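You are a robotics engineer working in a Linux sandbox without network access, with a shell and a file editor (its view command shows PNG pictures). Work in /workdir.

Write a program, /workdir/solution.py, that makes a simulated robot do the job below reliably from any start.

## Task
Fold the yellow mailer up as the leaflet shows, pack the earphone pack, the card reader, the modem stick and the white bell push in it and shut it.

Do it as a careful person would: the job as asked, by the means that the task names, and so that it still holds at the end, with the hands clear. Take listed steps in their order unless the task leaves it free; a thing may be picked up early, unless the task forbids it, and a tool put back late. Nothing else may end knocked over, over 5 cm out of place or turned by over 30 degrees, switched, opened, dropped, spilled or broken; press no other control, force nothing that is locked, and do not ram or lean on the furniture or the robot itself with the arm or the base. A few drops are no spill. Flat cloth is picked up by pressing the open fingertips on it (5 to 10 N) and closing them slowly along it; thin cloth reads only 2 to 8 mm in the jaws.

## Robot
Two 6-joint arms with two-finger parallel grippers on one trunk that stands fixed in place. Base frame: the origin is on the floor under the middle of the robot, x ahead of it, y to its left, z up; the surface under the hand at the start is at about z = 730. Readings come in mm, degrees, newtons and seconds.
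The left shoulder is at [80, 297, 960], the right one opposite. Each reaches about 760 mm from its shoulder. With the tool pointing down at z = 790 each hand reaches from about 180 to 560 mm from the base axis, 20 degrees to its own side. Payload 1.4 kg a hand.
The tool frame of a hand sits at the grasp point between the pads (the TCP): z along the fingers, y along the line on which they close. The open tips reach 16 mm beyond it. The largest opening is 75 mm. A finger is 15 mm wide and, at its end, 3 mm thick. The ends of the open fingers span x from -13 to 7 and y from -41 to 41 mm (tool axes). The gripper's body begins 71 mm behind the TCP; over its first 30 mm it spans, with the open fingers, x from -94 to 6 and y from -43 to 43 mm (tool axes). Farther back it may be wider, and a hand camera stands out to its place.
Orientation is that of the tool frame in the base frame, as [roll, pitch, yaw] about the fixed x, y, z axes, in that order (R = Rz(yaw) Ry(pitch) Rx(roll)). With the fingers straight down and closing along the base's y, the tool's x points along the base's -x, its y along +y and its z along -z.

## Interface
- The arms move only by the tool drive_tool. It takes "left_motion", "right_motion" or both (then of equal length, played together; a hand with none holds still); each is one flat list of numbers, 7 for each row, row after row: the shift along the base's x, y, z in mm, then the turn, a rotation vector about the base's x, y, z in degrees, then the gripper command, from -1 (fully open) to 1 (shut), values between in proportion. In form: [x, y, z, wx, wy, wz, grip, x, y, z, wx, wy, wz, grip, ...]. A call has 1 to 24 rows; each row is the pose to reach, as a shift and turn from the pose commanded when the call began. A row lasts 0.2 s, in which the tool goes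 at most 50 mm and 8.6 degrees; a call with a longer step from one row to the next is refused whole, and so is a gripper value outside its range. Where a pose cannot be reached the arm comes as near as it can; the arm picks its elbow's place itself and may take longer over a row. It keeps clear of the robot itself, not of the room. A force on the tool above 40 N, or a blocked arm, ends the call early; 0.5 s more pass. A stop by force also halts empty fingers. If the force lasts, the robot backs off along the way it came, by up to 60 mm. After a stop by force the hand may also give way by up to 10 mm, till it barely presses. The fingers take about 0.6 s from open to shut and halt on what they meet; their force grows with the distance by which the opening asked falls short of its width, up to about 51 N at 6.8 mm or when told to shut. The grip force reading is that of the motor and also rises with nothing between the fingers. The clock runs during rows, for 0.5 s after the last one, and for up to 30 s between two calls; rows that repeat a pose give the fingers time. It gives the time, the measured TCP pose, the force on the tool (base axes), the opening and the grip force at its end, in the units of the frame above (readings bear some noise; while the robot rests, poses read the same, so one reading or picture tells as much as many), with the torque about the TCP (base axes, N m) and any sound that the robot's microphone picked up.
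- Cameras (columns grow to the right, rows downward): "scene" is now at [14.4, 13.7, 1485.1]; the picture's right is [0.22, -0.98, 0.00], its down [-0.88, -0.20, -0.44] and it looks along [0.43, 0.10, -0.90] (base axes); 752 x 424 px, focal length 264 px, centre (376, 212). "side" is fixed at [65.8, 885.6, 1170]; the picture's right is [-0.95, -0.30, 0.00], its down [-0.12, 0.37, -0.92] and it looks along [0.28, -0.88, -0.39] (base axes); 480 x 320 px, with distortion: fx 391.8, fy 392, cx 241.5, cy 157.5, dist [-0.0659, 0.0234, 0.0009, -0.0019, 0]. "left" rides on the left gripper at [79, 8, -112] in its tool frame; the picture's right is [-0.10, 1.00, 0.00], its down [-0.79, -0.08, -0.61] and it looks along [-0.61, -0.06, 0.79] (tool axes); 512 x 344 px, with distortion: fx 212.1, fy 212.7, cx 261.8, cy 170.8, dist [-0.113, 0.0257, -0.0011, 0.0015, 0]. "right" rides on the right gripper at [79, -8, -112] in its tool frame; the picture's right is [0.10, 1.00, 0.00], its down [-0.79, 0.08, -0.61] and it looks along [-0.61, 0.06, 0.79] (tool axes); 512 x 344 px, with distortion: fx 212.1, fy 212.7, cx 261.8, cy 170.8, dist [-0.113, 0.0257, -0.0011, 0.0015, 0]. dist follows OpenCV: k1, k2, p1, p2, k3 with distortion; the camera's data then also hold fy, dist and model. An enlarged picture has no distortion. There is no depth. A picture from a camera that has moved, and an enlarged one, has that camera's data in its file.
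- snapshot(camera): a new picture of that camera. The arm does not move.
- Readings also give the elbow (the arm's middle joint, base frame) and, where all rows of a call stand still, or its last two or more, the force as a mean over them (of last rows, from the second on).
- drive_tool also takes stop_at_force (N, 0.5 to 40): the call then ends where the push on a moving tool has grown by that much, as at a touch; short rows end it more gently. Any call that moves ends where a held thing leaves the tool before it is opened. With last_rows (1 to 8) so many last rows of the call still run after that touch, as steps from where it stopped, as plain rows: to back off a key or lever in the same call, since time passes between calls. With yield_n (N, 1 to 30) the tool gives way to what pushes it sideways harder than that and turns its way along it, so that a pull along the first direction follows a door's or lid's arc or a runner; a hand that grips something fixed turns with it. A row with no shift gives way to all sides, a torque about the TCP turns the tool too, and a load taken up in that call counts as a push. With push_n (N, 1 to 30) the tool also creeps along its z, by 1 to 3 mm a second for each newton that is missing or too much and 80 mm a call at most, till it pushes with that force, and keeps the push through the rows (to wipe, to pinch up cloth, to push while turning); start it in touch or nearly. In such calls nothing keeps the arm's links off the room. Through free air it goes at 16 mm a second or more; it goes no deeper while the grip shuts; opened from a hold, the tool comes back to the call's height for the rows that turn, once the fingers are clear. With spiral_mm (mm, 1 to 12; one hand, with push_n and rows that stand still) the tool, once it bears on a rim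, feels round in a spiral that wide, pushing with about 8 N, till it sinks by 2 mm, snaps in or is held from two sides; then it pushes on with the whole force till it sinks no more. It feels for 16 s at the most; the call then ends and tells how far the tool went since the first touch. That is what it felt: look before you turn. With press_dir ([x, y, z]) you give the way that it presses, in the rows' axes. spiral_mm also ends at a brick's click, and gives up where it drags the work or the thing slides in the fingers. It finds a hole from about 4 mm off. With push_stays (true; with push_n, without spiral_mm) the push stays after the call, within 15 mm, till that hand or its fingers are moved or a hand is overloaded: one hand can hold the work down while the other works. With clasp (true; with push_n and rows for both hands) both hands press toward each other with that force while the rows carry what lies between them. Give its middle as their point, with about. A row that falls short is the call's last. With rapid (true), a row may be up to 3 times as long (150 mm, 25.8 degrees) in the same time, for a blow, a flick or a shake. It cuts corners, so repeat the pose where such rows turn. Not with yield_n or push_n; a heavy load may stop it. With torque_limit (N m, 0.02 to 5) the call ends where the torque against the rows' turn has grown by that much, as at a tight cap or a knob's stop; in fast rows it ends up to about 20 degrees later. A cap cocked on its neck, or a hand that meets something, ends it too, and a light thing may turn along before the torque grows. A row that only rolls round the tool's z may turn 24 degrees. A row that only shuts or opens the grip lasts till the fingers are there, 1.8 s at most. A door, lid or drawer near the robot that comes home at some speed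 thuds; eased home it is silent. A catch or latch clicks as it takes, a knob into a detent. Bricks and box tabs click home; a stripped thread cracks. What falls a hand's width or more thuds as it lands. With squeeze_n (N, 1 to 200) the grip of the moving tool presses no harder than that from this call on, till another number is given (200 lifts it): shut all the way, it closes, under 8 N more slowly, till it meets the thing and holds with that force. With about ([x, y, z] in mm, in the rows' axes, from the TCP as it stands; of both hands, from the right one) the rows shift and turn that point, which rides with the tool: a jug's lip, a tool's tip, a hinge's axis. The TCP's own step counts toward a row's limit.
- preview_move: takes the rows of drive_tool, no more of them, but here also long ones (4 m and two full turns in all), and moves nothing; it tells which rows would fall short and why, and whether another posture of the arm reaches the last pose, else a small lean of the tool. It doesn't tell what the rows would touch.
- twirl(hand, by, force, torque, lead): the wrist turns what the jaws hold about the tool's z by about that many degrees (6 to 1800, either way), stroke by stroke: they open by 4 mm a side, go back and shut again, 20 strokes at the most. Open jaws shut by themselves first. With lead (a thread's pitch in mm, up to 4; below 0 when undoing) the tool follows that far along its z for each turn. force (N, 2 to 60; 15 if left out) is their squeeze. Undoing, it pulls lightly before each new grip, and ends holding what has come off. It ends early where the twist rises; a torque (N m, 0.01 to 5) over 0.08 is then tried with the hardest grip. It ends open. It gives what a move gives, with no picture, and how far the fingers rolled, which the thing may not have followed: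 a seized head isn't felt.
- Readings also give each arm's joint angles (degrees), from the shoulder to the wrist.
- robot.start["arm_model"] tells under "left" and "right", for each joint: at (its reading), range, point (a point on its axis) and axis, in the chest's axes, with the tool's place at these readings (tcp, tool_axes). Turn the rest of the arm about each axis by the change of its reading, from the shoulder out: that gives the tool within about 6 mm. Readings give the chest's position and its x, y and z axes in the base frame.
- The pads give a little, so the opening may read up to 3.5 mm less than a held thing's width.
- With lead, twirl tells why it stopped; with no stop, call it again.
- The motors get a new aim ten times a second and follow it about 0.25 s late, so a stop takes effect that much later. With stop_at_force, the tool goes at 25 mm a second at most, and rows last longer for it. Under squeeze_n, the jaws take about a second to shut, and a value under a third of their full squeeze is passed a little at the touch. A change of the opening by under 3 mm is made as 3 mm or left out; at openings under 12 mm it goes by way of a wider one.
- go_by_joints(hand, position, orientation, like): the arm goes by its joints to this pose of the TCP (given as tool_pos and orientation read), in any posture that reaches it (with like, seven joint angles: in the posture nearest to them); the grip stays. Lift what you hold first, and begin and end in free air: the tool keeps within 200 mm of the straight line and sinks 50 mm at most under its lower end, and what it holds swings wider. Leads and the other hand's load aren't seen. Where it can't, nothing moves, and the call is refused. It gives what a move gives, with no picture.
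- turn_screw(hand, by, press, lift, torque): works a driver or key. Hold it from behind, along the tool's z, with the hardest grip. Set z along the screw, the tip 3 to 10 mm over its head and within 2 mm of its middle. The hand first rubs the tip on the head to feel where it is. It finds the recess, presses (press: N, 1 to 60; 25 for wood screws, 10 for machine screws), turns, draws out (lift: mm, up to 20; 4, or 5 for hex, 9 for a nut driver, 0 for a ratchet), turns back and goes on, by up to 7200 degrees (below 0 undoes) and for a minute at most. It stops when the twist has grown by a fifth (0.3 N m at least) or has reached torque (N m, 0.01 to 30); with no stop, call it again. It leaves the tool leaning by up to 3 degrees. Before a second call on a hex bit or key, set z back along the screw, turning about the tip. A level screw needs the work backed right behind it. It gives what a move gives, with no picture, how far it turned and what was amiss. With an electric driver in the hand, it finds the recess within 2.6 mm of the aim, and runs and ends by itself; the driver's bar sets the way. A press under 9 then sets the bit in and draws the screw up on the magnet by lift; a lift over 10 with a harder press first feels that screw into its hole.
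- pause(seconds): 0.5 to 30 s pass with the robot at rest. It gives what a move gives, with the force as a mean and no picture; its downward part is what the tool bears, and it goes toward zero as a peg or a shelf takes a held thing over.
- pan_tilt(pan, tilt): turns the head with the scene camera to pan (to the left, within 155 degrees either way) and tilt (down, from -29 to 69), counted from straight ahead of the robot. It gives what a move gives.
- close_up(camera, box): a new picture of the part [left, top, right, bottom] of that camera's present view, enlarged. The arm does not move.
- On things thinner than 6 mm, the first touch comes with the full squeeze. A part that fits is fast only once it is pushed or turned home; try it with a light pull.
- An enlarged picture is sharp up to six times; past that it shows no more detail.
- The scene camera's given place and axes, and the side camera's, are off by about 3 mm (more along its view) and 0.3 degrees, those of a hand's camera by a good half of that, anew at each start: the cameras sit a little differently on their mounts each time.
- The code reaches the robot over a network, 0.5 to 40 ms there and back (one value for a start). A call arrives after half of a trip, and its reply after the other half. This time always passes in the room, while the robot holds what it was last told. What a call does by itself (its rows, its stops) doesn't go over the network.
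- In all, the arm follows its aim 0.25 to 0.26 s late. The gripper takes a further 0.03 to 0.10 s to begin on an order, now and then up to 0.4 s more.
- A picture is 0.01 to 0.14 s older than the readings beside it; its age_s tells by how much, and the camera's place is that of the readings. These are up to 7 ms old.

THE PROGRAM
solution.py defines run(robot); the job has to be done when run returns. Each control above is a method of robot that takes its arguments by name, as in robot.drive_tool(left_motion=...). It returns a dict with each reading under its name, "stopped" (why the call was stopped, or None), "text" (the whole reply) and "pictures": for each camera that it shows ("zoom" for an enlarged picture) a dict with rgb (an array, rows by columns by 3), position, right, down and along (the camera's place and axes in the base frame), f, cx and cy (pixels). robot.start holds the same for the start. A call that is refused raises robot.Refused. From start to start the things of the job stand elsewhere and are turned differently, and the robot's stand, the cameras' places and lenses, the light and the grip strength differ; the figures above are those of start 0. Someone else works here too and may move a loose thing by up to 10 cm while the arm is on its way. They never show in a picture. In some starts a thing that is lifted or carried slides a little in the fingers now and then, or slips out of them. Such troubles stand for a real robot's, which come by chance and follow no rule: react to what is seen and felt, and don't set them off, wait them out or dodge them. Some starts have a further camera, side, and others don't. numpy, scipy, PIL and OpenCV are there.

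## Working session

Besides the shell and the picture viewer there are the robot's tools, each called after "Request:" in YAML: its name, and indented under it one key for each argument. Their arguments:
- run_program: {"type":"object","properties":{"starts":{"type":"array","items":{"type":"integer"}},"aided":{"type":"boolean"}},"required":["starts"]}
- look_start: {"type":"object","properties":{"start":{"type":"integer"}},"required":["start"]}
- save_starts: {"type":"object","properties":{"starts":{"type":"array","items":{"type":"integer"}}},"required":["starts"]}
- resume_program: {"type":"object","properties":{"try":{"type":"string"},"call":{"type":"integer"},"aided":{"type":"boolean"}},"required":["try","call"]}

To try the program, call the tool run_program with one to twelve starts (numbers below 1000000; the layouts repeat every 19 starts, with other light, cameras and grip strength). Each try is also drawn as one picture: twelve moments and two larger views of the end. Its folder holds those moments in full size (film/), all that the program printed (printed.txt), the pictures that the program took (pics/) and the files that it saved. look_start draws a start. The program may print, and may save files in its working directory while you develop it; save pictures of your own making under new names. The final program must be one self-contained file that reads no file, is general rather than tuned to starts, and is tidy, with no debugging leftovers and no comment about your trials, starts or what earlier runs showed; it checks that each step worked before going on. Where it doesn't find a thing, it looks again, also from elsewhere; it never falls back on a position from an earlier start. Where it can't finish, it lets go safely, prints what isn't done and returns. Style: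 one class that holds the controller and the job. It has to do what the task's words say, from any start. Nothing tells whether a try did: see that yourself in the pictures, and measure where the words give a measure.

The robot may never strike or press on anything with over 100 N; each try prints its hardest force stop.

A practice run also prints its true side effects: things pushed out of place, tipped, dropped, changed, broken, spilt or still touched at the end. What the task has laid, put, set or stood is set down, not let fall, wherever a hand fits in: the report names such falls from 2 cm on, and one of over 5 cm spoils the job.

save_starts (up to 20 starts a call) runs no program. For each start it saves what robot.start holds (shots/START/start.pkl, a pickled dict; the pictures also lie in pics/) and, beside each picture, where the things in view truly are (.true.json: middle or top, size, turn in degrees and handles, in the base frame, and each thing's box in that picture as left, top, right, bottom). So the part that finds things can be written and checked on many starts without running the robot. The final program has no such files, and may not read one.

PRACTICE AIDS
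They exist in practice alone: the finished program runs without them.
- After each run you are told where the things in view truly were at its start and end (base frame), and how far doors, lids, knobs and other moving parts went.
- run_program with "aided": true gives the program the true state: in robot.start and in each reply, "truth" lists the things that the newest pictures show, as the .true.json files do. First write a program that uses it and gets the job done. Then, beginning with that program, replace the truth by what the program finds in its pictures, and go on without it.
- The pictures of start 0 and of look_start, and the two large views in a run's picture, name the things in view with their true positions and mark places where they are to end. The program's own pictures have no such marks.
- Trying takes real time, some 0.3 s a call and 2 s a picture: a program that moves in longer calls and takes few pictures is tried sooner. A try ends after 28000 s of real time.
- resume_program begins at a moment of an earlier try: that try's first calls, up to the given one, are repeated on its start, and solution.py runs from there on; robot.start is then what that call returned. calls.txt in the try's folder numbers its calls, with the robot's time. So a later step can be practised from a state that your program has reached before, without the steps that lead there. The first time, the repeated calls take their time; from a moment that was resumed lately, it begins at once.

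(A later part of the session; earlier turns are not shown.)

View /workdir/v/b.png

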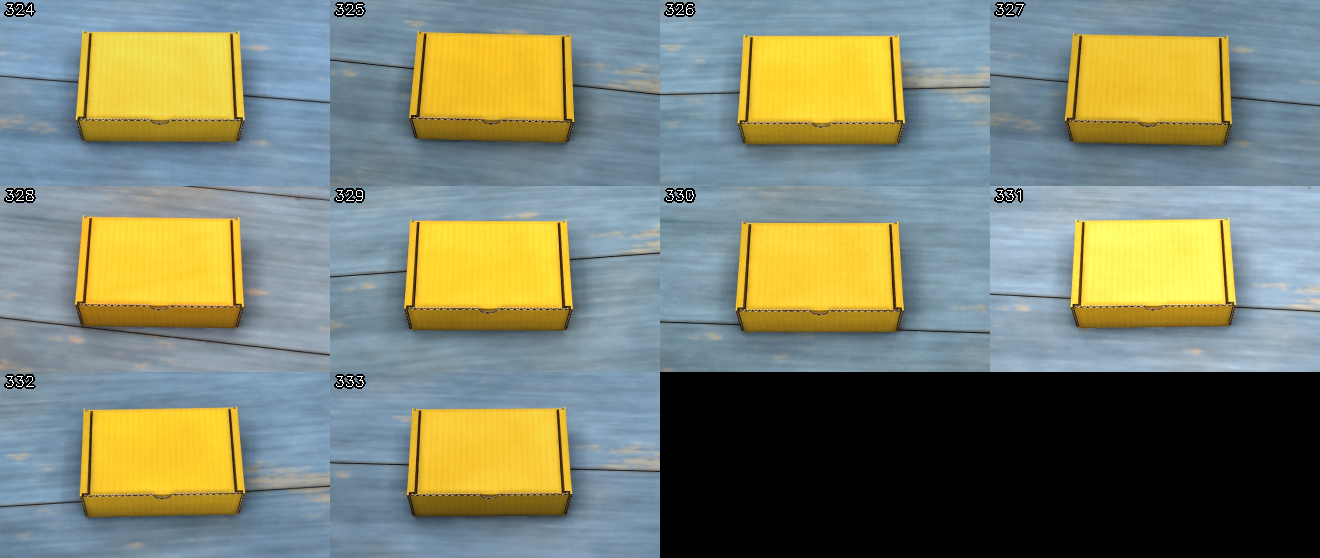

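View /workdir/v/a.png

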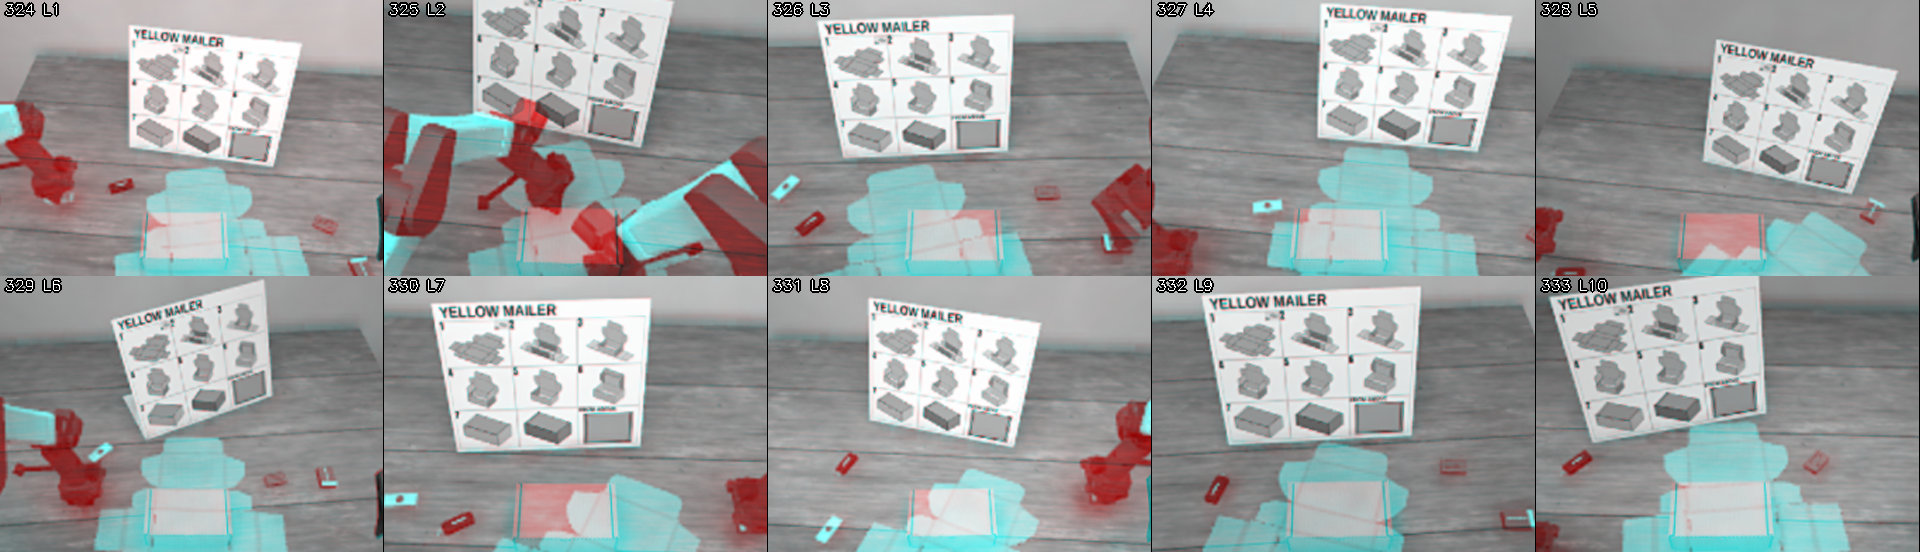

